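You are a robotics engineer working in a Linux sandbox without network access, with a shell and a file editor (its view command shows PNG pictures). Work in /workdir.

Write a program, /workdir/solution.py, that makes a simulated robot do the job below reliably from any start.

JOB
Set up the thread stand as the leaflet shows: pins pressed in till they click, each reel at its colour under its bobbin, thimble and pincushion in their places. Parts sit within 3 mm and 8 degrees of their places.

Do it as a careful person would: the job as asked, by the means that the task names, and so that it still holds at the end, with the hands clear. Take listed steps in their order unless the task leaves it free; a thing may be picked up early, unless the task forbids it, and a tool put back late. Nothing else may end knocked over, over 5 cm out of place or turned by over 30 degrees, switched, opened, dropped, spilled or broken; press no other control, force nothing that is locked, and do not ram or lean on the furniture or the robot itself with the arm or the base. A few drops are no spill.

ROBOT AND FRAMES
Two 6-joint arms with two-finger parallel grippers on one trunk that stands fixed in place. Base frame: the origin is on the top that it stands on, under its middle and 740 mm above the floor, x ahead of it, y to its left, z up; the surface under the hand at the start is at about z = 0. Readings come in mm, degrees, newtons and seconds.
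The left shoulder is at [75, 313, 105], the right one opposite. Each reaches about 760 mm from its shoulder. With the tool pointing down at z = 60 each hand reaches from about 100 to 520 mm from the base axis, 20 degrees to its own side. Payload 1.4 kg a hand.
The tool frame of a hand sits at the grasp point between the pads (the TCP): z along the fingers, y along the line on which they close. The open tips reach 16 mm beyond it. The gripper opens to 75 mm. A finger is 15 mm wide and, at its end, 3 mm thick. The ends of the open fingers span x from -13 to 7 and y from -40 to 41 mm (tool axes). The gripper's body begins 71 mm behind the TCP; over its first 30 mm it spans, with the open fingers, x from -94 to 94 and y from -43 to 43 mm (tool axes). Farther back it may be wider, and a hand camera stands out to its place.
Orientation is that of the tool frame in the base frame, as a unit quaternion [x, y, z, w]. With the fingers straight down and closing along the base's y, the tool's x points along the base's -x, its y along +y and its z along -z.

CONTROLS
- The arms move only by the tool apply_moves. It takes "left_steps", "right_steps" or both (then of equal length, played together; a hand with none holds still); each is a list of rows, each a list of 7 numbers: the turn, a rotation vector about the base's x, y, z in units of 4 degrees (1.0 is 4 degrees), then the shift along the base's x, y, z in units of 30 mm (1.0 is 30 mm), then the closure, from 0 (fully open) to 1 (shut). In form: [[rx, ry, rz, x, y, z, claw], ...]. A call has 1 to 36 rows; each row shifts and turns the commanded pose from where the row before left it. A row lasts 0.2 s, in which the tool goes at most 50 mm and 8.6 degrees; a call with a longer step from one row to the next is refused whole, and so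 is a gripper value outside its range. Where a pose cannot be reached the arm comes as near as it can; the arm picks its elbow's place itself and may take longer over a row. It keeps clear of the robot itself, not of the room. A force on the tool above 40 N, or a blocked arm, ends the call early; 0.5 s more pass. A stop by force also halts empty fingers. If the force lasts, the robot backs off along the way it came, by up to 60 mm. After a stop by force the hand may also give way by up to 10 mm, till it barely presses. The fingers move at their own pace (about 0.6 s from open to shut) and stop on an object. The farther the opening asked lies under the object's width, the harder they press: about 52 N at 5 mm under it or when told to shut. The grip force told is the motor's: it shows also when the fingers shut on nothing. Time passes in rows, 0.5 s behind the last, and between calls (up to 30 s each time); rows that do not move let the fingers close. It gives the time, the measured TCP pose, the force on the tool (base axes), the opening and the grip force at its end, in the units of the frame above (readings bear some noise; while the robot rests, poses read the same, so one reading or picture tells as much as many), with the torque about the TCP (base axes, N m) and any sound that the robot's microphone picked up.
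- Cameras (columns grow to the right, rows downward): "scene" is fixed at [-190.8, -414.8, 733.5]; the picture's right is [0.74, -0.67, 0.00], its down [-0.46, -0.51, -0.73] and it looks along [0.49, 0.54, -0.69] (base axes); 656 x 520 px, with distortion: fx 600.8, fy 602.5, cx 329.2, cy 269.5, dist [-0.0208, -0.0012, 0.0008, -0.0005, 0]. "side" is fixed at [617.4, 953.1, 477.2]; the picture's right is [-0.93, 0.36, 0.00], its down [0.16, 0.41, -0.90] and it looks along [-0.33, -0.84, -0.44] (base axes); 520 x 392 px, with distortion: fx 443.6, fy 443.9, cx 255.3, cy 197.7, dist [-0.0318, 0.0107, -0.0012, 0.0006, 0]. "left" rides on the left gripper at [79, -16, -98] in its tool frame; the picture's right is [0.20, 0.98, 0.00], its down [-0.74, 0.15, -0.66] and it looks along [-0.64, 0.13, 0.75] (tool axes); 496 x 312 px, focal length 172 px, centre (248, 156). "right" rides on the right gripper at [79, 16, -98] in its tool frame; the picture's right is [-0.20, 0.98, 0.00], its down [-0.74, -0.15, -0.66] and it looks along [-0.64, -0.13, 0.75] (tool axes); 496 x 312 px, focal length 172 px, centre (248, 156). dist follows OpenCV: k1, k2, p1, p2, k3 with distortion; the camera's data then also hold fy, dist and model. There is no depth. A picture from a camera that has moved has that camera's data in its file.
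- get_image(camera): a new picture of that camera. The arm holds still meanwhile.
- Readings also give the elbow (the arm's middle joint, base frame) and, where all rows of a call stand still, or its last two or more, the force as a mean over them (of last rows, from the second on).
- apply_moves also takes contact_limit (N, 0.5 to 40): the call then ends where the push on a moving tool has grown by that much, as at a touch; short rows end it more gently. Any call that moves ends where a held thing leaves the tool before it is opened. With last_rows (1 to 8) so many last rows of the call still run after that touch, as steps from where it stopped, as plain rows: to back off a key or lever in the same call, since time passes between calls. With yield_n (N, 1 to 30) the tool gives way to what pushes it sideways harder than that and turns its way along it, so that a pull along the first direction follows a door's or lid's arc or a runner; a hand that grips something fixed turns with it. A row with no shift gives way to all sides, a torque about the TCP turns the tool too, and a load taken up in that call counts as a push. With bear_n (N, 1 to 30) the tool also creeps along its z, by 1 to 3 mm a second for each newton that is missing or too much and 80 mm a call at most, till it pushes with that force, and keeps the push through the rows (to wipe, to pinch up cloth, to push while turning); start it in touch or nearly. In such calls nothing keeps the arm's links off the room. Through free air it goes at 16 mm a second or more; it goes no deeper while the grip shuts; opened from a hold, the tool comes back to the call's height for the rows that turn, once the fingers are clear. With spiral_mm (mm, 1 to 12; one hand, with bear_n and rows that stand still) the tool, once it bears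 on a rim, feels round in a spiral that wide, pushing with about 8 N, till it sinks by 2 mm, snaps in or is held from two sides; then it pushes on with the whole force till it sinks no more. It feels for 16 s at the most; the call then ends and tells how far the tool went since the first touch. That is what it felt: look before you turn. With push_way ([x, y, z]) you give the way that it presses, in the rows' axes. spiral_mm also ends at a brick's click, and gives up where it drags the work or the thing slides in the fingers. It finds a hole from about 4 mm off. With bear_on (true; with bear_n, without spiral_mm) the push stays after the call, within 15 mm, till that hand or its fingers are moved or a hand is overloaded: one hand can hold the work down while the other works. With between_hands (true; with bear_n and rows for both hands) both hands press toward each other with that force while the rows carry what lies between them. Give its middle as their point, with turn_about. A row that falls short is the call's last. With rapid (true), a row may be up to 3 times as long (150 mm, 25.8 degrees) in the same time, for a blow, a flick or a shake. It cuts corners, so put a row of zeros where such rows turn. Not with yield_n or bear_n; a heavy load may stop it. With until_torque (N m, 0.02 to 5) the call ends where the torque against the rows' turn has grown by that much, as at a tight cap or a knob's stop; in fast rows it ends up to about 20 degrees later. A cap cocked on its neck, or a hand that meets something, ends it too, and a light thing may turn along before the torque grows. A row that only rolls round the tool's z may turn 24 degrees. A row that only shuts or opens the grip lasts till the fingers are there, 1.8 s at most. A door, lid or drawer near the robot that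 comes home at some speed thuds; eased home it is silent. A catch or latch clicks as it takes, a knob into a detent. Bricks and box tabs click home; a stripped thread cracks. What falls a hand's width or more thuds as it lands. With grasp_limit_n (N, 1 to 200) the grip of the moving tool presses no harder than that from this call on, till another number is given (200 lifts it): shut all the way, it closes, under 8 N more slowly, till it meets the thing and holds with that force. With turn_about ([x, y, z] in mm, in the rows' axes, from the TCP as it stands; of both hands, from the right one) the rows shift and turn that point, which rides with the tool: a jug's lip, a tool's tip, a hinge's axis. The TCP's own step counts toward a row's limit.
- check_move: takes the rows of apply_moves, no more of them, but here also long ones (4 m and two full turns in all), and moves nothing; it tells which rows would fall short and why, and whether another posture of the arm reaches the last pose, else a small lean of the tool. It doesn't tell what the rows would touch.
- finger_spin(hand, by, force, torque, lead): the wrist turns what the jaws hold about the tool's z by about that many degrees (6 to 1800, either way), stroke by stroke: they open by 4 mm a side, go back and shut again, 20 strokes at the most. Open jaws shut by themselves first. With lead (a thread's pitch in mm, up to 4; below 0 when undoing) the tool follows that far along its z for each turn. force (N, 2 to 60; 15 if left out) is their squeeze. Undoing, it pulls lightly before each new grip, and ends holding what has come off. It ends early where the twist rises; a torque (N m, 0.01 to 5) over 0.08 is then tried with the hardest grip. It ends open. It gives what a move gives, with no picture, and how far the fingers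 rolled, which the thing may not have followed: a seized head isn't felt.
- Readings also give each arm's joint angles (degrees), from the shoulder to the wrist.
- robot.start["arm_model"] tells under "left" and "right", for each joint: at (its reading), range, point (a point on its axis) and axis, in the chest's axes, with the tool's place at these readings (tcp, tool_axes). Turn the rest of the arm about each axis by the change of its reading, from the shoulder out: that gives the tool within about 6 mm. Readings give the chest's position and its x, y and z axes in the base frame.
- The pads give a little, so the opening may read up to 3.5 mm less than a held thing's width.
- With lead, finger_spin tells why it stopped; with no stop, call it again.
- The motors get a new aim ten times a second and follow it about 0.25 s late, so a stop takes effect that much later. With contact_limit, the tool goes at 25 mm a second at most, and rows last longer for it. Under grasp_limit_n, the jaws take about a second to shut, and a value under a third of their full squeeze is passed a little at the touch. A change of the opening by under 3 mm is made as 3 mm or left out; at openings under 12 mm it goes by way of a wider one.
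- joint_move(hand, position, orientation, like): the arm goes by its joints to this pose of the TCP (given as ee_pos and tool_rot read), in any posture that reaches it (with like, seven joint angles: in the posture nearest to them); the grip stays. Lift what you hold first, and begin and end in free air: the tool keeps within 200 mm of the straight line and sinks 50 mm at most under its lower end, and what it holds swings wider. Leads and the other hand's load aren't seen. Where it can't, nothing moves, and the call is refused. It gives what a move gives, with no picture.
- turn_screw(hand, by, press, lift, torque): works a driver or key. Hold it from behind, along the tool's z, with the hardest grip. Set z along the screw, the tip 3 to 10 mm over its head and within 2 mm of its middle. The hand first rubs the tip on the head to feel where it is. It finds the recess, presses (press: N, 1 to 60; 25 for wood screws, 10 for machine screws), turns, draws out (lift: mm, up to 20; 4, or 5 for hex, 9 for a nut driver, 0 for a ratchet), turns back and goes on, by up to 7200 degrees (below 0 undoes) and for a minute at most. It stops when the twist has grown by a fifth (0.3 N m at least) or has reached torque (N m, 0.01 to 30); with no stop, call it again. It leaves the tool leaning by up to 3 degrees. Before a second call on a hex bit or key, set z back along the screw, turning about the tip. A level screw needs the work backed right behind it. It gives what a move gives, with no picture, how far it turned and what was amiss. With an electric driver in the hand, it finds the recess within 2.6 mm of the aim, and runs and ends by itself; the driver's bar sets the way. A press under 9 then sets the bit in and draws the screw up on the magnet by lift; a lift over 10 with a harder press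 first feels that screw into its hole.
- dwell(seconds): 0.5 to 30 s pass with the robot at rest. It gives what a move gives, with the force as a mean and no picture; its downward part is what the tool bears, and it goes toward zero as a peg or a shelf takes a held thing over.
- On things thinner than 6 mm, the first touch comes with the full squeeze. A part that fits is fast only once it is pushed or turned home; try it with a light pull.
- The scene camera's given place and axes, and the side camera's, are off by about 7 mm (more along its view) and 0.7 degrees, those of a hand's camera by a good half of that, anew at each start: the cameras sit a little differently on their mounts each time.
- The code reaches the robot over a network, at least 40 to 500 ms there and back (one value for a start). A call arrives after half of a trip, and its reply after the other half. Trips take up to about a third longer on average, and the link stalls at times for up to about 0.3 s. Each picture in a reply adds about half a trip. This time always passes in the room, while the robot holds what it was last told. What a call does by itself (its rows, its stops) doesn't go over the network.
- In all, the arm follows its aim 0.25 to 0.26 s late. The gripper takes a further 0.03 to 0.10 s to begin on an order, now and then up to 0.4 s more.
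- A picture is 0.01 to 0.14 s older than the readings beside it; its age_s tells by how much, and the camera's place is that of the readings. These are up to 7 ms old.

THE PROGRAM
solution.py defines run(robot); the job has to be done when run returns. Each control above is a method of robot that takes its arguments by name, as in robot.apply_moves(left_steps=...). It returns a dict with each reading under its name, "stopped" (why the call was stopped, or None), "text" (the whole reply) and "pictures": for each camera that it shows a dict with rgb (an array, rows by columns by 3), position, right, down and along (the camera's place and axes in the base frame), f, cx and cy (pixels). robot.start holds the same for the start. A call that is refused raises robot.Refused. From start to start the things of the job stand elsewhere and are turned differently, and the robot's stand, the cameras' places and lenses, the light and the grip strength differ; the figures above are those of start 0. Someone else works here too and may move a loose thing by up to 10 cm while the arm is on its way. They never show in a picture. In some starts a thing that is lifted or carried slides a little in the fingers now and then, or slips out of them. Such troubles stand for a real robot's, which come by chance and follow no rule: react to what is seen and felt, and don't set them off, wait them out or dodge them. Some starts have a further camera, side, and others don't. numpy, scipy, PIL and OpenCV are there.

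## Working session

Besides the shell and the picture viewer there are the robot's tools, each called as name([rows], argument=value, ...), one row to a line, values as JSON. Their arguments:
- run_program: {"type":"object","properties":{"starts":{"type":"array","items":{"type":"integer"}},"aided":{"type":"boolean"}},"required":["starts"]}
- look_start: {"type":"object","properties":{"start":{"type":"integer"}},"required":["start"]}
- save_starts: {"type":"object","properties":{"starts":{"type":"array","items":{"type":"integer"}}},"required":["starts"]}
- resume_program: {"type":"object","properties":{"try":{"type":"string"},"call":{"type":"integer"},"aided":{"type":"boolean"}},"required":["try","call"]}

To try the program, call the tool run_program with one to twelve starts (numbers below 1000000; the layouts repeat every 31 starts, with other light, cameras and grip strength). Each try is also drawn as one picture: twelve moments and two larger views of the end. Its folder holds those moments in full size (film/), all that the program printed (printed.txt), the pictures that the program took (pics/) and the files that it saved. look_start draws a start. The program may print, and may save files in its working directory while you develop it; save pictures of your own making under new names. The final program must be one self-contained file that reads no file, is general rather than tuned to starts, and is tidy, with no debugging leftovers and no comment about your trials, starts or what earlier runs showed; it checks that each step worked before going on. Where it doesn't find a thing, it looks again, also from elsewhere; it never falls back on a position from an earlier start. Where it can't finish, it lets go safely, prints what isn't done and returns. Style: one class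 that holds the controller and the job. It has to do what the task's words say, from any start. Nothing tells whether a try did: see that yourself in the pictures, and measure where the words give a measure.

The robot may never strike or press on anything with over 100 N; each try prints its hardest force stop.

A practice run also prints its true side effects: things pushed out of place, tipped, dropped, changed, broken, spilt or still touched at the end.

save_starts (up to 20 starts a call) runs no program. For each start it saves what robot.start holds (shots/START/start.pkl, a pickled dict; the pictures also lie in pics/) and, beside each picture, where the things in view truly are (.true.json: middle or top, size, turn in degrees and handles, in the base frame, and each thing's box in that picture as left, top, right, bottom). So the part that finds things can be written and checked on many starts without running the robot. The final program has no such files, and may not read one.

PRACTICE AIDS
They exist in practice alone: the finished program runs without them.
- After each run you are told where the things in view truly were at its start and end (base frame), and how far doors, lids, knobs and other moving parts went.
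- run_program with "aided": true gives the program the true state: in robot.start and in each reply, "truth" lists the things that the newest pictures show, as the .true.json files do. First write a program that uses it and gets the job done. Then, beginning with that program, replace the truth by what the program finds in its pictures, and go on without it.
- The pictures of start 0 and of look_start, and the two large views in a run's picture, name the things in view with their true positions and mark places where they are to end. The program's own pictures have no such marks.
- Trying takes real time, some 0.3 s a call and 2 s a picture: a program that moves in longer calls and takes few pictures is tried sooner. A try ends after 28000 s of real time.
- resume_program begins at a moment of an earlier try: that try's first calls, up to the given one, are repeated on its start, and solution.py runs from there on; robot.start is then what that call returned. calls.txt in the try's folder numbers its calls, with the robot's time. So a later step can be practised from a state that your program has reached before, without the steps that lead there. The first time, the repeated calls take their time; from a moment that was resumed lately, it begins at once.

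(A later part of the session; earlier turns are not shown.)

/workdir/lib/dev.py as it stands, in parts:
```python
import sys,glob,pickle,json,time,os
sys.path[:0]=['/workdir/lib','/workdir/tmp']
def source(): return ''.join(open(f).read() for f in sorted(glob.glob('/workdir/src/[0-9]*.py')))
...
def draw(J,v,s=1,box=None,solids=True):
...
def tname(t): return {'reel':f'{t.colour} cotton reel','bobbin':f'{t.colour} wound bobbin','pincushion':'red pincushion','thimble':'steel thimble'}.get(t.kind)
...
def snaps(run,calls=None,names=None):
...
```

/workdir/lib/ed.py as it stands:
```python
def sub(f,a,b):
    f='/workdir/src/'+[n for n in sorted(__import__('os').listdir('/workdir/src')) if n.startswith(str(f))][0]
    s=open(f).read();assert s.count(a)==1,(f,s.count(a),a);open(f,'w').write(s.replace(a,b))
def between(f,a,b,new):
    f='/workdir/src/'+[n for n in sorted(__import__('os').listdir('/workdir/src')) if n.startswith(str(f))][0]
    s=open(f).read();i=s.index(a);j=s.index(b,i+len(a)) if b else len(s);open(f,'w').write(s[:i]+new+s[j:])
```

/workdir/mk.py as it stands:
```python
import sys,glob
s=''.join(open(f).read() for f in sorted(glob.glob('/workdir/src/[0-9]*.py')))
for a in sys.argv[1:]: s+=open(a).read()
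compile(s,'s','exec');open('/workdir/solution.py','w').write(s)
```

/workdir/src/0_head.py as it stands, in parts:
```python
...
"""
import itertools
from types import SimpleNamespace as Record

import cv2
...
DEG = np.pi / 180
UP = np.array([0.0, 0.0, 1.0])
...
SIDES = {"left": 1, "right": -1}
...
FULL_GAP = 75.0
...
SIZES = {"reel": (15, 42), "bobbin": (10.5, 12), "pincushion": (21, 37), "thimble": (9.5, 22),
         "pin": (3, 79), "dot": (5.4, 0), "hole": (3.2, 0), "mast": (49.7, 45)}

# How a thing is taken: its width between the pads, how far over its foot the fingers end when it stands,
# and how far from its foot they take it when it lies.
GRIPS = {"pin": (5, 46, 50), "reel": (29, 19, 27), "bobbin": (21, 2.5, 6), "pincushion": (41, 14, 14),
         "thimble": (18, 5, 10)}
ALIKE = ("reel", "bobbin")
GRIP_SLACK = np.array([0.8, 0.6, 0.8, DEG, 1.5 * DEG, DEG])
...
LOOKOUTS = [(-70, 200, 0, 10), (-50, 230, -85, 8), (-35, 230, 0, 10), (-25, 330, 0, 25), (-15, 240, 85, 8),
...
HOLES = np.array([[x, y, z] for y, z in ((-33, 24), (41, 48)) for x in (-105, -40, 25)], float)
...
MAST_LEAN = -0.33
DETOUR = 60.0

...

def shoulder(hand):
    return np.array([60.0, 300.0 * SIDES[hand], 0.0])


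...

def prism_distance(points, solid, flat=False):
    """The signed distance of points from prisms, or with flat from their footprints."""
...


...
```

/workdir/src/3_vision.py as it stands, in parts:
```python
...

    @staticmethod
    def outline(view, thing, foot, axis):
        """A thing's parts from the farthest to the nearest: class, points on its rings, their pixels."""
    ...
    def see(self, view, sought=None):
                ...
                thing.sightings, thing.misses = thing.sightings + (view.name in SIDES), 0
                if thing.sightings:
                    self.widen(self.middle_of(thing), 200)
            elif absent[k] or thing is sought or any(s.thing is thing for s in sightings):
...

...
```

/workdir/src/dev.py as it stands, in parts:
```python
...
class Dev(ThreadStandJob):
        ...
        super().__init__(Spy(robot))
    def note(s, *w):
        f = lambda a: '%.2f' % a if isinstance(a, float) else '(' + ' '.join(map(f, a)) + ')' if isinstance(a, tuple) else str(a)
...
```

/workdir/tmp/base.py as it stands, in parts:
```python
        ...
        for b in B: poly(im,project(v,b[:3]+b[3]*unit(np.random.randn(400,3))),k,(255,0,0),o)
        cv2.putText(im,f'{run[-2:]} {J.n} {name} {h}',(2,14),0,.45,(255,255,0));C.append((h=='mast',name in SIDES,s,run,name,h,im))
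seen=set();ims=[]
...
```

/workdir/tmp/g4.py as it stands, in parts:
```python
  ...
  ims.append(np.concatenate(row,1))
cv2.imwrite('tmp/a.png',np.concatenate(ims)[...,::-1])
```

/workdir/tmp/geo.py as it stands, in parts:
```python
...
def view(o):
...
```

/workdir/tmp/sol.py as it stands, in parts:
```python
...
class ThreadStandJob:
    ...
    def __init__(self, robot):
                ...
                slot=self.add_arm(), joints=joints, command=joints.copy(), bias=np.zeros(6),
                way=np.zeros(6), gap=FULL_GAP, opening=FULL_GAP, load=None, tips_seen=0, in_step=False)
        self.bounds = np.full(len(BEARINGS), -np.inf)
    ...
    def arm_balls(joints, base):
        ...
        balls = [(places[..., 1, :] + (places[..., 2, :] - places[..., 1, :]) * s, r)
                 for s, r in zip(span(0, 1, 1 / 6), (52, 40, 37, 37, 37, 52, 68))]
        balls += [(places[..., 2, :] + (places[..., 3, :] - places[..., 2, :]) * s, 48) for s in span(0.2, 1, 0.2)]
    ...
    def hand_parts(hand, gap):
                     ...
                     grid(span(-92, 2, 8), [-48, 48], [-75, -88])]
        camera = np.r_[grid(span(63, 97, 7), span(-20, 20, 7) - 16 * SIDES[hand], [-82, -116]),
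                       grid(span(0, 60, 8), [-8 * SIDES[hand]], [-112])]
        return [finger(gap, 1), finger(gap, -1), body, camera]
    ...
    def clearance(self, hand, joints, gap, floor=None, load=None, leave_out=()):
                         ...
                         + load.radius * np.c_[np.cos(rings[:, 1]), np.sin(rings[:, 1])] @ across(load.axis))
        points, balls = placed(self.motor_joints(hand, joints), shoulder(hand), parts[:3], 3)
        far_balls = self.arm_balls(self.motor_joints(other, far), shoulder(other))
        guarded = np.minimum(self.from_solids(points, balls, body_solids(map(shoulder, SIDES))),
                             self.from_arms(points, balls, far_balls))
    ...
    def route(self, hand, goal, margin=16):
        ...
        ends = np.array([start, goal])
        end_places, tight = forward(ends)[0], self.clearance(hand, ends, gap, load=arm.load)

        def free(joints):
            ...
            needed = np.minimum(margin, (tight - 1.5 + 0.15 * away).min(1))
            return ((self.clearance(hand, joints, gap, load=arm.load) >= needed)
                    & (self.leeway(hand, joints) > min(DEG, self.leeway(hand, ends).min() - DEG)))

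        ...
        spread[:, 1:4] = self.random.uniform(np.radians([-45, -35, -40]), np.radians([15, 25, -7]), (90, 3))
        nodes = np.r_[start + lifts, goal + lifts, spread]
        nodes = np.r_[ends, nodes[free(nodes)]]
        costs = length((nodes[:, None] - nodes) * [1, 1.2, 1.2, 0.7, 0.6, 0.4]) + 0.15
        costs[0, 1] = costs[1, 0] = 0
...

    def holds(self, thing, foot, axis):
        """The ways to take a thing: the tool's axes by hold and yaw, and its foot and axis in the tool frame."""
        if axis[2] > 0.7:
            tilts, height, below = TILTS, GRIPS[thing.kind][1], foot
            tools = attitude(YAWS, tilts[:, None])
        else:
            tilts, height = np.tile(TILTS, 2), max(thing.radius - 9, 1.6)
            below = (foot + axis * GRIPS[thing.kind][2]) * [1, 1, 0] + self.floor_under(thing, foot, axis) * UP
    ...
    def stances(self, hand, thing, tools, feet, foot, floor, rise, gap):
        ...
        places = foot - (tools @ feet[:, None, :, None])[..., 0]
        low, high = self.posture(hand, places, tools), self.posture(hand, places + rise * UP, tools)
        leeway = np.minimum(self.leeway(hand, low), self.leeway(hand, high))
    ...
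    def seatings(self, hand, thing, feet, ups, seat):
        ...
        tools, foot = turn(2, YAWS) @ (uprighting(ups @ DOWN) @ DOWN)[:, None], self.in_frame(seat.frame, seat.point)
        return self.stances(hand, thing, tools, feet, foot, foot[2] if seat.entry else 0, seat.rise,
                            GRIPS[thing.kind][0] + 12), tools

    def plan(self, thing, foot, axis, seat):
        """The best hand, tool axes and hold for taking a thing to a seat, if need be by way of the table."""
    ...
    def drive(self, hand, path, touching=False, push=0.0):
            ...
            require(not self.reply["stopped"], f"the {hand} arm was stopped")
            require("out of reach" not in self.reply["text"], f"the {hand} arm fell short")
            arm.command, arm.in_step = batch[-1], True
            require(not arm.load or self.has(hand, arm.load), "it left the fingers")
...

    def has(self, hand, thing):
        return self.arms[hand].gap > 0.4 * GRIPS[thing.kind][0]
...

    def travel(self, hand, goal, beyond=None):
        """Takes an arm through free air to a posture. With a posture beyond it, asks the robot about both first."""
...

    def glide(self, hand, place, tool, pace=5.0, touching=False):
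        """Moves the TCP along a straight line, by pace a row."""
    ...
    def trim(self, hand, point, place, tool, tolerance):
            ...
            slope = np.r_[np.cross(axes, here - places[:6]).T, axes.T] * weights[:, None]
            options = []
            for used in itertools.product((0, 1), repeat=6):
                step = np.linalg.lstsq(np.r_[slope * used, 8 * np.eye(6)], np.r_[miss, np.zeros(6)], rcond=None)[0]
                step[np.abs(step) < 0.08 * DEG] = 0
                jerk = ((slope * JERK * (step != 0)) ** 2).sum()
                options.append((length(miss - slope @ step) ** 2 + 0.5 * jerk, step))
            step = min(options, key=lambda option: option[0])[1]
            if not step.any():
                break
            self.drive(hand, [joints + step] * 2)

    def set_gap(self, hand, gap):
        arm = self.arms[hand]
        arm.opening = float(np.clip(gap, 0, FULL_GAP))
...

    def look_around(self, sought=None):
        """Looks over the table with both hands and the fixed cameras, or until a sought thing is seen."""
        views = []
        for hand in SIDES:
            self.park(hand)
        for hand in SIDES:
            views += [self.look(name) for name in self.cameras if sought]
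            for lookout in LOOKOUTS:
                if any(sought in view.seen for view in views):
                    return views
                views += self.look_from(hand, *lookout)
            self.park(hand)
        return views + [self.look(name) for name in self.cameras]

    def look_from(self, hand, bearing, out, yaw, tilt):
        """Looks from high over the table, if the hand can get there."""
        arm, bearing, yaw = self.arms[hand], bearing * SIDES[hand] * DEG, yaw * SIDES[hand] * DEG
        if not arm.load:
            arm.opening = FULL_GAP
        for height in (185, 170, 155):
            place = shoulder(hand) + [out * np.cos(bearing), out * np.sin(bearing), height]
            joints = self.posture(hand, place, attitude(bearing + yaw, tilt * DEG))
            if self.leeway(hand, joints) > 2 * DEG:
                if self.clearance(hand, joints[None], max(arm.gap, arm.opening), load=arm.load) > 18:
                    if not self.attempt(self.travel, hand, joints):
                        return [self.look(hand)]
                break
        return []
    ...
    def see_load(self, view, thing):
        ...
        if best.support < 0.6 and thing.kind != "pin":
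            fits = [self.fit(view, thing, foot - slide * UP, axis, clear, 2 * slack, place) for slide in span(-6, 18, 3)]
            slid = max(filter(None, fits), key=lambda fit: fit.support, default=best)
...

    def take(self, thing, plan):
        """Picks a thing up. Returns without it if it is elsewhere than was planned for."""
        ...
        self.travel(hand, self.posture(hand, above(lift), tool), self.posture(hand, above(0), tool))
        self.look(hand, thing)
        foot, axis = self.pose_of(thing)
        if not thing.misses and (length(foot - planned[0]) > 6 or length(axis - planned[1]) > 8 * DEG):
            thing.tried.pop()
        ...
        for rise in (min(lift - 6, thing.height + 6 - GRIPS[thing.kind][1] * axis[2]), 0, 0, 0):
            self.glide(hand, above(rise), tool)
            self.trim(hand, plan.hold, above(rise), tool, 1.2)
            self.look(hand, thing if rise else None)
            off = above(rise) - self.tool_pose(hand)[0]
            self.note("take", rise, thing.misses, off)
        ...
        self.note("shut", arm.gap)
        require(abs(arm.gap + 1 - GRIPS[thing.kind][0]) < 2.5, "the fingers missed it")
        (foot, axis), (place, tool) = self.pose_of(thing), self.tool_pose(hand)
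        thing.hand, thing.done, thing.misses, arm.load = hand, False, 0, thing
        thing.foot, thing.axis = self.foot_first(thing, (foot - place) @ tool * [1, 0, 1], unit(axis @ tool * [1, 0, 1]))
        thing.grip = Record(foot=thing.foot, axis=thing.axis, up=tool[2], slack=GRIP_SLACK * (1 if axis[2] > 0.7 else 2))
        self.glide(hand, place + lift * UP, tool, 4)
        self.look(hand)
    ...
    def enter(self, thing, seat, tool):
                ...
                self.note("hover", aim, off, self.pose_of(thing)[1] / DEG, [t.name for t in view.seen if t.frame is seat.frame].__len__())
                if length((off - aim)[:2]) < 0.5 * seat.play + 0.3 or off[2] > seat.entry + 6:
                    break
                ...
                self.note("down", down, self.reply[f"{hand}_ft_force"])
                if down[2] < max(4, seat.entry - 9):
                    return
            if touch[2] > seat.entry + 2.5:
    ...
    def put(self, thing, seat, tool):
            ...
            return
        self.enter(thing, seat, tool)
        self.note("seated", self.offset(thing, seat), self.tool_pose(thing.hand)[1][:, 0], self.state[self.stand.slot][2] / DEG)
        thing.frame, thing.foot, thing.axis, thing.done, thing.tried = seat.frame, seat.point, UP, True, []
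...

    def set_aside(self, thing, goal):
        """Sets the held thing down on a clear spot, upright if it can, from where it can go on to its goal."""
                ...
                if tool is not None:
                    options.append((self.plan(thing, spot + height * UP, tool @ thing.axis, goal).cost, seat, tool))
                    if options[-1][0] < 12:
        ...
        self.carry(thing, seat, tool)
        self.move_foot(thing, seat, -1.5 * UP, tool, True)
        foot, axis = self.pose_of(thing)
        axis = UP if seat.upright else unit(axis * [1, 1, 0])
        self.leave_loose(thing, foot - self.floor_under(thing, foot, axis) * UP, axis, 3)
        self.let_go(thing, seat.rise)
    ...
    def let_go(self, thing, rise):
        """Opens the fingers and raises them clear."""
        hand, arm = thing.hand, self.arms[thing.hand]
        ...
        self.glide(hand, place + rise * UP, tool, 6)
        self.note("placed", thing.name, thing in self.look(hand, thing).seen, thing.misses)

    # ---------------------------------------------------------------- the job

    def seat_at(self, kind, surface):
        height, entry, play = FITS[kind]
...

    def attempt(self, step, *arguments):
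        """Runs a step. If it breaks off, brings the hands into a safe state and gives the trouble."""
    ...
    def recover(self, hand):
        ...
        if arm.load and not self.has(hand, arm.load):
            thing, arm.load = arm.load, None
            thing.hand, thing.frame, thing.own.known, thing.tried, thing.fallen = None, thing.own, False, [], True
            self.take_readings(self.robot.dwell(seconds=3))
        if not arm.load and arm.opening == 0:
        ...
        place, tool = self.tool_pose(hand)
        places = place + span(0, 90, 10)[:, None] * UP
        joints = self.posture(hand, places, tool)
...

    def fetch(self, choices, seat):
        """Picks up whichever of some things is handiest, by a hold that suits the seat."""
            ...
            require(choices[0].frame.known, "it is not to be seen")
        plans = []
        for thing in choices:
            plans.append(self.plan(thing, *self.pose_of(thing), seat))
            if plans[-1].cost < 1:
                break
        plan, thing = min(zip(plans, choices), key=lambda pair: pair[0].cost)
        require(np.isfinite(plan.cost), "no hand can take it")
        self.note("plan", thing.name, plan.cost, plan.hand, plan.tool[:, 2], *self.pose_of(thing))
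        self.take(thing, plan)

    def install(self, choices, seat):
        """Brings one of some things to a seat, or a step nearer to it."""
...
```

```bash
cd /workdir && cat > tmp/v.py <<'E'
import sys;sys.path[:0]=['/workdir/lib']
from dev import *
run=sys.argv[1];calls=list(map(int,sys.argv[2].split(',')));box=tuple(map(int,sys.argv[3].split(','))) if len(sys.argv)>3 else None;sc=float(sys.argv[4]) if len(sys.argv)>4 else 1.3
ims=[]
for J,name,pic in snaps(run,calls):
    v=J.look(name);im=draw(J,v,sc if name in SIDES else sc*.6,box if name in SIDES else None,solids=False) if os.environ.get('RAW')!='1' else cv2.resize(pic['rgb'][box[1]:box[3],box[0]:box[2]] if box and name in SIDES else pic['rgb'],None,fx=sc,fy=sc,interpolation=cv2.INTER_CUBIC)
    cv2.putText(im,f'{J.n} {name}',(5,18),0,.6,(255,255,0),2);ims.append(im)
H,W=max(i.shape[0] for i in ims),max(i.shape[1] for i in ims);n=max(1,min(len(ims),int(1950//W)))
ims=[np.pad(i,((0,H-i.shape[0]),(0,W-i.shape[1]),(0,0))) for i in ims];ims+=[0*ims[0]]*(-len(ims)%n)
cv2.imwrite('tmp/a.png',np.concatenate([np.concatenate(ims[k:k+n],1) for k in range(0,len(ims),n)])[...,::-1])
E
python tmp/v.py 016_51 382,385,388,396,436,515
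```

```text
(no output)
```

View /workdir/tmp/a.png

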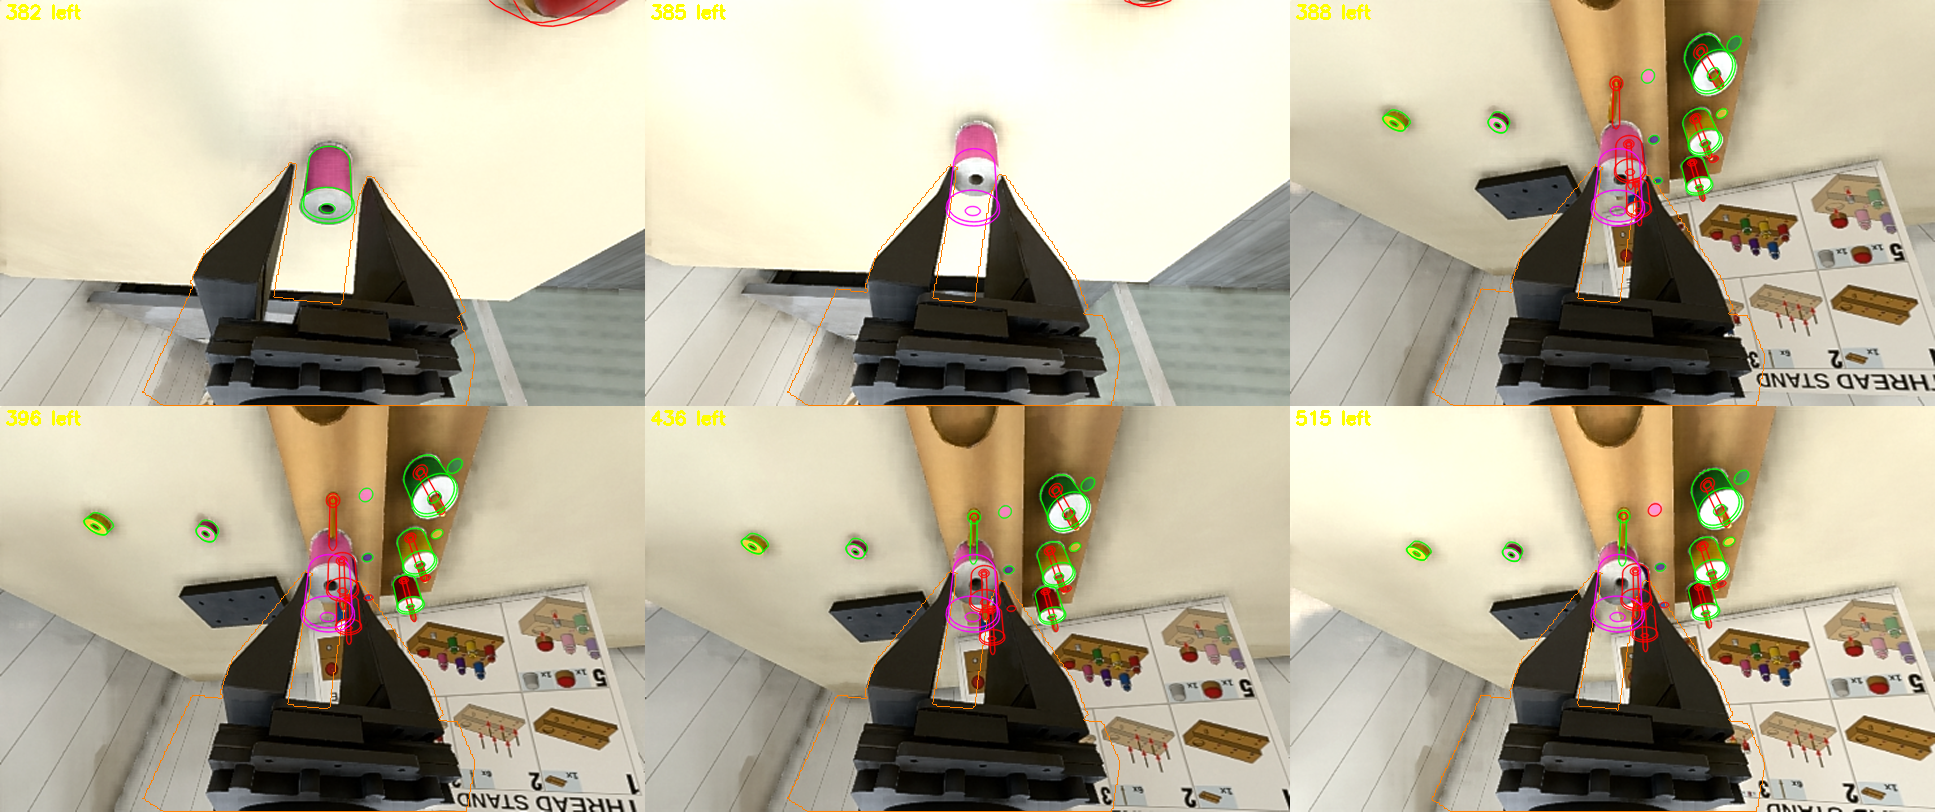

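```bash
cd /workdir && cp -r src src_bak3 && cat > tmp/e1.py <<'E'
from ed import *
sub(0,'''# How a thing is taken: its width between the pads, how far over its foot the fingers end when it stands,
# and how far from its foot they take it when it lies.
GRIPS = {"pin": (5, 46, 50), "reel": (29, 19, 27), "bobbin": (21, 2.5, 6), "pincushion": (41, 14, 14),
         "thimble": (18, 5, 10)}''','''# How a thing is taken: its width between the pads, how far over its foot the fingers end when it stands,
# how far from its foot they take it when it lies, and how much higher they may end where room is short.
GRIPS = {"pin": (5, 46, 50, 14), "reel": (29, 19, 27, 11), "bobbin": (21, 2.5, 6, 4), "pincushion": (41, 14, 14, 1),
         "thimble": (18, 5, 10, 5)}''')
sub(0,'DETOUR = 60.0','DETOUR = 25.0')
sub(0,'''def prism_distance(''','''def skirts(bases):
    """The room that the arms' bases take up beyond what is seen of them."""
    return np.array([prism(x, y, top, radius, half) for x, y, _ in bases
                     for top, radius, half in ((18, 0, (38, 100)), (38, 14, (25, 66)), (58, 27, (12, 33)))])


def prism_distance(''')
sub(0,'''def shoulder(hand):''','''def backing(tools):
    """The ways in which tools back off along their fingers, for each mm that they rise."""
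    return UP - tools[..., 2] * [1, 1, 0] / np.maximum(-tools[..., 2:, 2], length(tools[..., :2, 2])[..., None])


def shoulder(hand):''')
sub(2,'(52, 40, 37, 37, 37, 52, 68)','(49, 41, 33, 34, 36, 52, 68)')
sub(2,'''        camera = np.r_[grid(span(63, 97, 7), span(-20, 20, 7) - 16 * SIDES[hand], [-82, -116]),
                       grid(span(0, 60, 8), [-8 * SIDES[hand]], [-112])]''','''        eye, axes = camera_mount(hand)
        camera = np.r_[eye + grid(span(-12, 12, 6), span(-12, 12, 6), [-4, -26]) @ axes.T,
                       grid(span(0, 72, 8), [-10 * SIDES[hand]], [-112])]''')
sub(2,'''parts[:3], 3)
        far_balls = self.arm_balls(self.motor_joints(other, far), shoulder(other))
        guarded = np.minimum(self.from_solids(points, balls, body_solids(map(shoulder, SIDES))),''','''parts[:4], 3)
        far_balls, bases = self.arm_balls(self.motor_joints(other, far), shoulder(other)), [*map(shoulder, SIDES)]
        guarded = np.minimum(self.from_solids(points, balls, np.r_[body_solids(bases), skirts(bases)]),''')
sub(2,'''            return ((self.clearance(hand, joints, gap, load=arm.load) >= needed)
''','''            barred = length(self.motor_joints(hand, joints)[:, None] - arm.barred) < bars
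            return ((self.clearance(hand, joints, gap, load=arm.load) >= needed) & ~barred.any(1)
''')
sub(2,'''        end_places, tight = forward(ends)[0], self.clearance(hand, ends, gap, load=arm.load)
''','''        (end_places, end_tools), tight = forward(ends), self.clearance(hand, ends, gap, load=arm.load)
        bars = np.minimum(12 * DEG, 0.6 * length(self.motor_joints(hand, ends)[:, None] - arm.barred).min(0))
''')
sub(2,'''        nodes = np.r_[start + lifts, goal + lifts, spread]
        nodes = np.r_[ends, nodes[free(nodes)]]
''','''        asides = inverse(end_places + grid([-45, 0, 45], [-45, 0, 45], [25])[:, None], end_tools).reshape(-1, 6)
        nodes = np.r_[start + lifts, goal + lifts, asides[np.isfinite(asides).all(1)], spread]
        nodes = np.r_[ends, nodes[free(nodes)]]
''')
sub(2,'''    def holds(self, thing, foot, axis):''','''    def holds(self, thing, foot, axis, higher):''')
sub(2,'TILTS, GRIPS[thing.kind][1], foot','TILTS, GRIPS[thing.kind][1] + higher, foot')
sub(2,'max(thing.radius - 9, 1.6)','max(thing.radius - 9, 1.6) + min(higher, thing.radius / 3)')
sub(2,'self.posture(hand, places + rise * UP, tools)','self.posture(hand, places + rise, tools)')
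sub(2,'''0, seat.rise,
''','''0, seat.rise * UP,
''')
between(2,'    def plan(self','    @staticmethod\n    def lift','''    def plans(self, thing, foot, axis, seat):
        """The ways of taking a thing to a seat, if need be by way of the table, the best first.

        Where room is short, the hand may also come in along its fingers, and take the thing higher up.
        """
        options = []
        for extra, slant, higher in ((0, False, 0), (1, True, 0), (3, True, GRIPS[thing.kind][3])):
            if any(option.cost < extra + 1 for option in options):
                break
            tools, feet, axes = self.holds(thing, foot, axis, higher)
            ways = backing(tools) if slant and thing.frame is thing.own else np.broadcast_to(UP, tools.shape[:-1])
            held_feet, held_axes = self.foot_first(thing, feet, axes)
            awkward = np.minimum(((np.arctan2(-held_axes[:, 0], -held_axes[:, 2]) - 10 * DEG) / (25 * DEG)) ** 2, 20)
            for hand in SIDES:
                cost = self.stances(hand, thing, tools, feet, foot, self.floor_under(thing, foot, axis),
                                    self.lift(thing, axis) * ways, self.opening_for(thing))
                usable = np.isfinite(cost).any(1)
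                if usable.any():
                    give = self.seatings(hand, thing, held_feet[usable], held_axes[usable], seat)[0].min(1)
                    detour = np.inf if thing.kind == "pin" and axis[2] > 0.7 else DETOUR
                    cost[usable] += (extra + np.minimum(give, detour) + awkward[usable])[:, None]
                options += [Record(cost=cost[i, j], thing=thing, hand=hand, tool=tools[i, j], hold=feet[i],
                                   way=ways[i, j]) for i, j in np.argwhere(np.isfinite(cost))]
        return sorted(options, key=lambda option: option.cost)

    @staticmethod
    def varied(options, count):
        """The best of some options one after the other, each unlike those before it."""
        costs, tools = np.array([option.cost for option in options]), np.array([option.tool for option in options])
        for _ in range(min(count, len(options))):
            best = costs.argmin()
            yield options[best]
            same = [option.hand == options[best].hand and option.thing is options[best].thing for option in options]
            costs += 5 * np.exp(-((tools - tools[best]) ** 2).sum((1, 2)) / 0.1) * same
            costs[best] = np.inf

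    @staticmethod
    def opening_for(thing):
        return GRIPS[thing.kind][0] + 16

''')
sub(1,'tips_seen=0, in_step=False)','tips_seen=0, in_step=False,\n                barred=np.zeros((0, 6)))')
sub(4,'''            require("out of reach" not in self.reply["text"], f"the {hand} arm fell short")
''','''            require(self.note_bar(hand, batch, self.reply["text"]) is None, f"the {hand} arm fell short")
'''.replace('note_bar','barred_row'))
sub(4,'''    def has(self''','''    def barred_row(self, hand, commands, answer):
        """The row that the robot does not let an arm reach, if any. Its posture is avoided for a while."""
        found = re.search(r"(?:fall short|as the arm can): rows? (\\d+)", answer)
        if not found:
            return None
        row = min(int(found[1]), len(commands)) - 1
        self.arms[hand].barred = np.r_[self.arms[hand].barred[-30:], [commands[row]]]
        return row

    def has(self''')
sub(0,'import itertools\n','import itertools\nimport re\n')
between(4,'    def travel(','    def glide(','''    def path_to(self, hand, goal, beyond=()):
        """A clear path to a posture, or None. The robot has to allow it, and also some postures beyond it."""
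        if not np.isfinite([goal, *beyond]).all():
            return None
        for margin in (16, 16, 16, 9, 9, 4):
            way, path = self.route(hand, goal, margin), []
            if way is None:
                continue
            for a, b in zip(way, way[1:]):
                places = forward(np.linspace(a, b, 9))[0]
                count = max(length(np.diff(places, axis=0)).sum() / 26, np.abs(b - a).sum() / (5 * DEG))
                shares = np.linspace(0, 1, int(count) + 5)[1:]
                path += list(a + (shares - 0.45 * np.sin(2 * np.pi * shares) / (2 * np.pi))[:, None] * (b - a))
            commands = self.commands_for(hand, [*path, *beyond], 0)[0]
            commands = commands[::-(len(commands) // 36 + 1)][::-1]
            answer = self.robot.check_move(**{f"{hand}_steps": self.rows_for(hand, commands)})["text"]
            row = self.barred_row(hand, commands, answer)
            if row is None:
                return path
            self.note("barred", hand, row, len(commands), answer[answer.find("(row"):][:80])
            if row >= len(commands) - 2 - len(beyond):
                break
        return None

    def travel(self, hand, goal):
        """Takes an arm through free air to a posture."""
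        path = self.path_to(hand, goal)
        require(path, f"the {hand} arm finds no clear way")
        self.drive(hand, path)

''')
between(5,'    def take(self','        self.look(hand, thing)\n        foot, axis = self.pose_of(thing)\n        if not thing.misses','''    def above(self, plan, rise):
        """The place of the TCP at some height on its way down to a thing."""
        return self.pose_of(plan.thing)[0] - plan.tool @ plan.hold + rise * plan.way

    def approach(self, plan):
        """Brings the open hand over a thing, if the robot lets it go on from there. Tells whether it did."""
        hand, thing = plan.hand, plan.thing
        self.park(other_than(hand))
        if abs(self.arms[hand].gap - self.opening_for(thing)) > 3:
            self.set_gap(hand, self.opening_for(thing))
        lift = self.lift(thing, self.pose_of(thing)[1])
        hover, *beyond = (self.posture(hand, self.above(plan, rise), plan.tool) for rise in (lift, lift / 2, -2))
        path = self.path_to(hand, hover, beyond)
        if path:
            thing.tried.append((hand, plan.tool, self.pose_of(thing)[0]))
            self.drive(hand, path)
        return bool(path)

    def take(self, plan):
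        """Picks up the thing under the hand. Returns without it if it is elsewhere than was planned for."""
        thing, hand, tool, arm = plan.thing, plan.hand, plan.tool, self.arms[plan.hand]
        planned, sightings = self.pose_of(thing), thing.sightings
        lift = self.lift(thing, planned[1])
''')
sub(5,'''            self.glide(hand, above(rise), tool)
            self.trim(hand, plan.hold, above(rise), tool, 1.2)''','''            self.glide(hand, self.above(plan, rise), tool)
            self.trim(hand, plan.hold, self.above(plan, rise), tool, 1.2)''')
sub(5,'off = above(rise) -','off = self.above(plan, rise) -')
sub(5,'self.glide(hand, place + lift * UP, tool, 4)','self.glide(hand, place + lift * plan.way, tool, 4)')
sub(5,'''                    options.append((self.plan(thing, spot + height * UP, tool @ thing.axis, goal).cost, seat, tool))''','''                    onward = self.plans(thing, spot + height * UP, tool @ thing.axis, goal)
                    options.append((onward[0].cost if onward else np.inf, seat, tool))''')
sub(5,'for slide in span(-6, 18, 3)]','\n                    for slide in span(-6, max(18, thing.height - 12), 3)]')
between(6,'        plans = []\n','    def install','''        plans = []
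        for thing in choices:
            plans += self.plans(thing, *self.pose_of(thing), seat)
            if any(plan.cost < 1 for plan in plans):
                break
        plan = next(filter(self.approach, self.varied(plans, 40)), None)
        require(plan, "no hand can take it")
        self.note("plan", plan.thing.name, plan.cost, plan.hand, plan.tool[:, 2], plan.way, *self.pose_of(plan.thing))
        self.take(plan)

''')
between(6,'        places = place + span(0, 90, 10)','    def fetch','''        options = []
        for way in (UP, backing(tool)):
            places = place + span(0, 90, 10)[:, None] * way
            joints = self.posture(hand, places, tool)
            count = max(np.cumprod(self.leeway(hand, joints) > 0).sum(), 1)
            clear = np.minimum(self.clearance(hand, joints[:count], arm.gap, load=arm.load), 14).round()
            best = clear.argmax()
            options.append((clear[best] + 3 * (clear[:best + 1].min() - clear[0]), places[best]))
        goal = max(options, key=lambda option: option[0])[1]
        if goal[2] > place[2]:
            self.glide(hand, goal, tool, touching=True)

''')
E
PYTHONPATH=lib python tmp/e1.py && ls tmp/world*.pkl | wc -l; cat tmp/boot.py
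```

```text
31
"""Replays the survey pictures of a run with the present code, from a fresh filter."""
import sys,resource;sys.path[:0]=['/workdir/lib']
from dev import *
def load(run):
    d=rundir(run);files=sorted(glob.glob(d+'/pics/*.png'),key=lambda f:(int(os.path.basename(f).split('_')[0]),f));S=[]
    with open(d+'/snaps.pkl','rb') as f:
        while True:
            try: S.append(pickle.load(f))
            except Exception: break
    S0=[(s,f'{d}/pics/000_{s[1]}.png') for s in S if not s[0]]
    return S0+list(zip([s for s in S if s[0]],[f for f in files if not os.path.basename(f).startswith('000_')]))
def fresh(S):
    J=ThreadStandJob.__new__(ThreadStandJob);st=S[0][0][3];old=ThreadStandJob.read_joints
    ThreadStandJob.read_joints=staticmethod(lambda h,r:st['arms'][h].joints)
    J.__init__(Record(start={'pictures':dict.fromkeys(st['cameras'])}));ThreadStandJob.read_joints=staticmethod(old);return J
def step(J,item):
    (n,name,pic,st,tr),fn=item
    for hand,arm in J.arms.items():
        o=st['arms'][hand];moved=o.joints-arm.joints;arm.way,arm.joints,arm.gap=o.way,o.joints,o.gap
        if length(moved)>.15*DEG:
            keep=0.93*np.exp(-length(moved)/(25*DEG));index=np.arange(len(J.state))[arm.slot][WOBBLE]
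            J.state[index]*=keep;J.spread[index]*=keep;J.spread[:,index]*=keep;J.spread[index,index]+=(1-keep**2)*ARM_SPREAD[WOBBLE]**2
    pic=dict(pic,rgb=cv2.imread(fn)[...,::-1].copy());J.robot=Record(get_image=lambda camera,p=pic:{'pictures':{camera:p}},n=n);J.n=n
    return name,pic,st
def replay(run,hook=None):
    S=load(run);J=fresh(S);V=[];begun=False
    for item in S:
        name,pic,st=step(J,item)
        if not st['stand'].known:
            if name in SIDES: J.look(name)
            else: V.append(J.view_of(name,pic))
            continue
        if not begun:
            J.find_furniture(V,[J.stand,J.leaflet,J.holder]);begun=True
            for v in V: J.see(v)
        V.append(J.look(name));V[-1].n=J.n
        if hook: hook(J,V[-1])
    return J,V,{t['name']:t for s,_ in S for t in (s[4] or [])}
if __name__=='__main__':
  for run in sys.argv[1:]:
    J,V,T=replay(run);st=T['thread stand']
    def pe(): return round(min(length(J.pose_of(p)[0][:2]-T['brass reel pin']['centre'][:2]) for p in J.pins))
    e=J.state[J.stand.slot]-[*st['centre'][:2],st['yaw']*DEG];e[2]=(e[2]/DEG+180)%360-180
    print(run,[sum(v.name==h for v in V) for h in SIDES],'stand',e.round(1),[d.sightings for d in J.dots],'leaf',J.state[J.leaflet.slot],'pin',pe(),end=' -> ')
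    F=[v for v in V if v.name in J.cameras]
    J.find_furniture(F,[J.leaflet]);J.find_furniture(V,[J.holder]);print(J.state[J.leaflet.slot],pe())
    print('    ',[(t.name,t.sightings,t.misses,int(length(J.pose_of(t)[0][:2]-T[tname(t)]['centre'][:2])) if t.frame.known and tname(t) in T else None) for t in J.parts[6:] if not t.frame.known or t.sightings<2 or tname(t) not in T or length(J.pose_of(t)[0][:2]-T[tname(t)]['centre'][:2])>4],J.things[-1].sightings,[int(J.parking(h)[0]/DEG) for h in SIDES],[(J.base(h)-shoulder(h)).round() for h in SIDES],flush=True)
```

```bash
cd /workdir && cat > tmp/t5.py <<'E'
import sys;sys.path[:0]=['/workdir/lib']
from dev import *
def load(i):
    old=pickle.load(open(f'/workdir/tmp/world{i}.pkl','rb'));s=pickle.load(open(f'/workdir/shots/{i}/start.pkl','rb'))
    J=ThreadStandJob(Record(start=s));T={t['name']:t for t in truth(i)}
    for k in ('stand','holder','leaflet'): J.set_frame(getattr(J,k),old['state'][old[k].slot],[1,1,.01]);J.widen(J.frame_pose(getattr(J,k))[0],200)
    for t,o in zip(J.parts[6:],old['parts'][6:]):
        if tname(t) in T: J.set_frame(t.own,[*T[tname(t)]['centre'][:2],0],[1,1,.01])
        elif o.own.known: J.set_frame(t.own,old['state'][o.own.slot],[1,1,.01])
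    for t in J.things:
        if t.frame.known: J.widen(J.middle_of(t),200)
    return J
if __name__=='__main__':
  for i in map(int,sys.argv[1:]):
    J=load(i);out='%d %d '%tuple(J.parking(h)[0]/DEG for h in SIDES);t0=time.time()
    jobs=[(t,J.seat_at(t.kind,h)) for T in (J.pins,J.reels,J.bobbins) for t,h in zip(T,HOLES)]+[(J.cushion,J.seat_at('pincushion',RECESS)),(J.thimble,J.seat_at('thimble',PEG))]
    for n,(t,seat) in enumerate(jobs):
        if n%6==0: out+=' |'
        if not t.frame.known: out+=' ?'
        else:
            P=J.plans(t,*J.pose_of(t),seat);p=P and P[0]
            out+=' X' if not P else ' .' if p.cost<2 else ' %s%d%s:%d(%d)'%(p.hand[0],round(np.degrees(np.arctan2(-p.tool[2,0],-p.tool[2,2]))),'s'*bool(p.way[0]),p.cost,len(P))
        t.frame,t.foot,t.done=J.stand,seat.point,True
    print(i,out,'%d'%(time.time()-t0),flush=True)
E
(python tmp/t5.py $(seq 0 2 30) > tmp/o1.txt 2>&1 &  python tmp/t5.py $(seq 1 2 29) > tmp/o2.txt 2>&1; wait); sort -n tmp/o1.txt tmp/o2.txt
```

```text
Still running in the background as job /tmp/bash_jobs.1000/10a6120a84b7 (pid 7477).
```

```bash
cd /workdir && sort -n tmp/o1.txt tmp/o2.txt
```

```text
0 75 0  | . . . . . . | . . . . . . | . . . . . . | l10:6(1635) . 47
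1 75 0  | . . . . . . | . . . . . . | . . . . . . | l10:6(1438) . 48
2 75 0  | . . . . . . | . . . . . . | . . . . . . | l10:6(1537) . 57
3 75 0  | . . . . . . | . . . . . . | . . . . . . | l10:6(1439) . 44
4 75 0  | . . . . . . | . . . . . . | . . . . . . | l10:6(1230) . 39
5 59 0  | . . . . . . | . . l45:2(44) . . . | l40s:4(83) . . . . . | l10:6(1226) . 48
6 45 -14  | . . . . . . | . . . . . . | . . . . . . | l10:6(1477) . 35
7 75 0  | . . . . . . | . . . . . . | . . . . . . | l10:6(1578) . 37
8 75 -14  | . . . . . . | . . . . . . | . . . . r-20:3(124) . | l10:6(1558) . 37
9 14 -75  | . . . . . . | . . . . . . | . . r-15s:14(3) . . . | l0:6(968) . 39
10 14 -75  | . . . . . . | . . . . . . | . . . . . . | r10:6(2060) . 39
11 75 0  | . . . . . . | . . . . . . | . . . . l-20:2(267) . | l10:6(1178) . 36
12 29 -45  | . . . . . . | . . . . . . | . . . . . . | l10:6(1115) . 43
13 75 0  | . . . . . . | . . . l-10s:3(61) . . | . . . . . . | l10:6(1339) . 42
14 59 -14  | . . . . . . | . . . . . . | . . . . . . | l10:6(1285) . 41
15 29 -45  | . . . . . . | . . . . . . | . . . . . . | l10:6(1097) . 34
16 75 -29  | . . . . . . | . . . . . l-15:2(325) | . . . . . . | l-5:6(350) . 33
17 0 -75  | . . . . . . | . . . . . . | . . X . . . | l10:6(2170) . 40
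18 75 0  | . . . . . . | . . . . . . | . . . . . . | l10:6(1656) . 31
19 75 0  | . . . . . . | . . . . . . | . . . . . . | l10:6(1375) . 37
20 75 0  | . . . . . . | . . . . . . | ? . l45:4(94) . . . | l10:6(1637) l-25s:9(12) 46
21 75 0  | . . . . . . | . . . . . . | . . . . . . | l5:6(1362) . 41
22 75 0  | . . . . . . | . . . . . . | . . . . . . | l10:6(1599) . 38
23 0 -75  | . . . . . . | . . . . . . | . . . . . . | r10:6(2803) . 41
24 75 0  | . . . . . . | . . . . . . | . . . . . . | l10:6(1188) . 39
25 75 0  | . . . . . . | . . . . . . | . . . . . . | l10:6(1638) r45:12(6) 37
26 0 -75  | . . . . . . | . . . . . . | . . . . . . | r10:6(1686) . 42
27 75 0  | . . . . . . | . . . . . . | l35s:2(967) . . . l40:2(400) . | l10:6(1620) . 35
```

```bash
cd /workdir && sort -n tmp/o1.txt tmp/o2.txt | tail -3; python - <<'E'
import glob,re,numpy as np
S={}
for f in glob.glob('/workdir/runs/016_*/notes.txt'):
    kind=None
    for l in open(f):
        w=l.split()
        if w[1]=='plan': kind=next(k for k in('pincushion','reel','bobbin','thimble','pin') if k in l)
        if w[1]=='load': S.setdefault(kind,[]).append(float(w[-1]))
        if w[1]=='slid': print(f[-18:-10],kind,l[:170].strip())
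for k,v in S.items(): print(k,len(v),np.percentile(v,[0,5,25,50,90]).round(2))
E
```

```text
27 75 0  | . . . . . . | . . . . . . | l35s:2(967) . . . l40:2(400) . | l10:6(1620) . 35
28 75 0  | . . . . . . | . . . . . . | . . . . . . | l10:6(1640) . 37
29 14 -75  | . . . . . . | . . r50s:5(438) . . . | . . . . . . | r10:6(1305) . 37
pin 122 [0.48 0.61 0.69 0.75 0.84]
reel 127 [0.21 0.27 0.84 0.9  0.95]
bobbin 90 [0.63 0.73 0.81 0.86 0.93]
pincushion 15 [0.59 0.6  0.66 0.73 0.79]
thimble 16 [0.4  0.44 0.57 0.62 0.77]
```

```bash
cd /workdir && cat > tmp/e2.py <<'E'
from ed import *
between(5,'    def look_around(self','    def look_from(','''    def look_around(self, sought=None):
        """Looks over the table with both hands and the fixed cameras, or until a sought thing is seen."""
        views = []
        for hand in SIDES:
            self.park(hand)
        for hand in SIDES:
            views += [self.look(name) for name in self.cameras if sought]
            for lookout in LOOKOUTS:
                if any(sought in view.seen for view in views):
                    return views
                views += self.look_from(hand, *lookout)
            self.park(hand)
        return views + [self.look(name) for name in self.cameras]

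    def look_for(self, things):
        """Looks from several sides where some things should be. Gives those that are not to be seen."""
        for hand in sorted(SIDES, key=lambda name: length(self.middle_of(things[0]) - shoulder(name))):
            for yaw in (0, 70, -70):
                if things:
                    x, y, _ = (self.middle_of(things[0]) - shoulder(hand)) * [1, SIDES[hand], 0]
                    out = np.hypot(x, y)
                    views = [] if out > 650 else self.look_from(
                        hand, np.arctan2(y, x) / DEG, np.clip(out - 20, 200, 380), yaw, np.clip(out / 10 - 20, 8, 25))
                    things = [thing for thing in things if not any(thing in view.seen for view in views)]
        return things

''')
sub(5,'''        if not arm.load:
            arm.opening = FULL_GAP
        for height''','''        self.park(other_than(hand))
        if not arm.load:
            arm.opening = FULL_GAP
        for height''')
sub(5,'up=tool[2], slack=GRIP_SLACK * (1 if axis[2] > 0.7 else 2))','up=tool[2], tries=0,\n                            slack=GRIP_SLACK * (1 if axis[2] > 0.7 else 2))')
sub(5,'''        require(abs(arm.gap + 1 - GRIPS[thing.kind][0]) < 2.5, "the fingers missed it")
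''','''        if abs(arm.gap + 1 - GRIPS[thing.kind][0]) > 2.5:
            thing.fallen = True
            require(False, "the fingers missed it")
''')
sub(5,'''                if length((off - aim)[:2]) < 0.5''','''                require(thing.kind == "pin" or length((off - aim)[:2]) < 7, "something is in its way")
                if length((off - aim)[:2]) < 0.5''')
sub(5,'''                if down[2] < max(4, seat.entry - 9):
''','''                require(length(down[:2]) < 6, "it went down beside its seat")
                if down[2] < max(4, seat.entry - 9):
''')
between(5,'        self.enter(thing, seat, tool)\n','    def set_aside','''        thing.grip.tries += 1
        self.enter(thing, seat, tool)
        self.note("seated", self.offset(thing, seat), self.tool_pose(thing.hand)[1][:, 0], self.state[self.stand.slot][2] / DEG)
        self.leave_seated(thing, seat)
        if thing not in self.let_go(thing, seat.rise).seen and thing.kind != "pin":
            self.confirm([thing])

    @staticmethod
    def leave_seated(thing, seat):
        thing.frame, thing.foot, thing.axis, thing.tried, seat.thing = seat.frame, seat.point, UP, [], thing
        thing.done, thing.fallen = True, False

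    def confirm(self, things):
        """Makes sure that things are on their seats. Those that are not count as lost."""
        for thing in self.look_for(things):
            self.note("unconfirmed", thing.name)
            self.lose(thing)

    def lose(self, thing):
        """Notes that a thing has fallen from where it was."""
        self.leave_loose(thing, self.pose_of(thing)[0] * [1, 1, 0], UP, 40)
        thing.hand, thing.own.known, thing.tried, thing.fallen = None, False, [], True

''')
sub(5,'''        self.move_foot(thing, seat, -1.5 * UP, tool, True)
        foot, axis = self.pose_of(thing)
        axis = UP if seat.upright else unit(axis * [1, 1, 0])
''','''        for height in span(seat.rise - 8, -3, 7):
            if self.move_foot(thing, seat, height * UP, tool, True)[2] > height + 4:
                break
        foot, axis = self.pose_of(thing)
        axis = UP if seat.upright else unit(axis * [1, 1, 0])
''')
sub(5,'''        """Opens the fingers and raises them clear."""''','''        """Opens the fingers, raises them clear and looks at the thing."""''')
sub(5,'''        self.note("placed", thing.name, thing in self.look(hand, thing).seen, thing.misses)
''','''        view = self.look(hand, thing)
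        self.note("placed", thing.name, thing in view.seen, thing.misses)
        return view
''')
between(6,'    def seat_at','    def attempt','''    def seat_at(self, choices, surface, base=None):
        """A place on the stand for one of some things. It may rest on what another seat holds."""
        kind = choices[0].kind
        height, entry, play = FITS[kind]
        return Record(choices=choices, base=base, thing=None, trouble="what it goes on is missing", frame=self.stand,
                      point=surface + height * UP, entry=entry, play=play, upright=True,
                      rise=max(entry + 16, SIZES[kind][1] + 9 - GRIPS[kind][1]))

    @staticmethod
    def filled(seat):
        return seat.thing is not None and seat.thing.done

''')
sub(6,'''            thing, arm.load = arm.load, None
            thing.hand, thing.frame, thing.own.known, thing.tried, thing.fallen = None, thing.own, False, [], True
''','''            self.lose(arm.load)
            arm.load = None
''')
between(6,'    def fetch','        plans = []\n','''    def find(self, thing):
        """Searches for a thing: first where it was, then all over the table."""
        if not (thing.fallen or thing.frame.known) or self.look_for([thing]):
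            self.look_around(thing)
        if not thing.frame.known or thing.misses:
            self.lose(thing)
            require(False, "it is not to be seen")

    def fetch(self, choices, seat):
        """Picks up whichever of some things is handiest, by a hold that suits the seat."""
        if any(thing.frame is self.holder and thing.misses > 1 for thing in choices):
            self.find_again(self.holder)
        choices = [thing for thing in choices if thing.frame.known and thing.misses < 2] or choices[:1]
        if not choices[0].frame.known or choices[0].misses > 1:
            self.find(choices[0])
        if choices[0].kind != "pin" and choices[0].axis[2] > 0.7 and length(self.offset(choices[0], seat)[:2]) < 6:
            self.leave_seated(choices[0], seat)
            self.confirm(choices)
            return
''')
sub(6,'''        require(plan, "no hand can take it")
''','''        if not plan:
            self.look_for(choices[:1])
            require(False, "no hand can take it")
''')
between(6,'    def install','    def note','''    def advance(self, seat):
        """Brings a thing to a seat, or a step nearer to it. A grip that has failed twice is made anew."""
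        if not self.held():
            self.fetch([thing for thing in seat.choices if not thing.done], seat)
        for thing in self.held():
            tool = self.stance_at(thing, seat)
            if tool is None or thing.grip.tries > 1 and thing.kind != "pin":
                self.set_aside(thing, seat)
            else:
                self.put(thing, seat, tool)

    def held(self):
        return [arm.load for arm in self.arms.values() if arm.load]

    def fill(self, seat):
        """Works on a seat until it is filled or the tries are used up. Ends with empty hands if it can."""
        for _ in range(6):
            if not self.filled(seat):
                seat.trouble = self.attempt(self.advance, seat) or "it did not get to its seat"
        for _ in range(3):
            for thing in self.held():
                self.attempt(self.set_aside, thing, seat)

    def work(self):
        """Does the job in the leaflet's order, and prints what could not be done."""
        pins = [self.seat_at(self.pins, hole) for hole in HOLES]
        reels = [self.seat_at([reel], *rest) for reel, *rest in zip(self.reels, HOLES, pins)]
        bobbins = [self.seat_at([bobbin], *rest) for bobbin, *rest in zip(self.bobbins, HOLES, reels)]
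        others = [self.seat_at([self.cushion], RECESS), self.seat_at([self.thimble], PEG)]
        self.survey()
        for _ in range(2):
            for seat in pins * 2 + reels * 2 + bobbins * 2 + others * 2:
                if not self.held() and (seat.base is None or self.filled(seat.base)):
                    self.fill(seat)
            seated = [thing for thing in self.parts if thing.done and thing.kind not in ("pin", "reel")]
            if seated and not self.attempt(self.confirm, seated) and all(thing.done for thing in seated):
                break
        for hand in SIDES:
            self.attempt(self.park, hand)
        for seat in pins + reels + bobbins + others:
            if not self.filled(seat):
                print(f"Not done: {seat.choices[0].name if len(seat.choices) == 1 else 'a pin'}: {seat.trouble}")

''')
sub(3,'''                if thing.sightings:
                    self.widen''','''                if thing.sightings and not thing.fallen:
                    self.widen''')
E
PYTHONPATH=lib python tmp/e2.py && python mk.py src/dev.py && sed -i 's/J.seat_at(t.kind,h)/J.seat_at([t],h)/; s/J.seat_at(.pincushion.,RECESS)/J.seat_at([J.cushion],RECESS)/; s/J.seat_at(.thimble.,PEG)/J.seat_at([J.thimble],PEG)/' tmp/t5.py
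```

```text
(no output)
```

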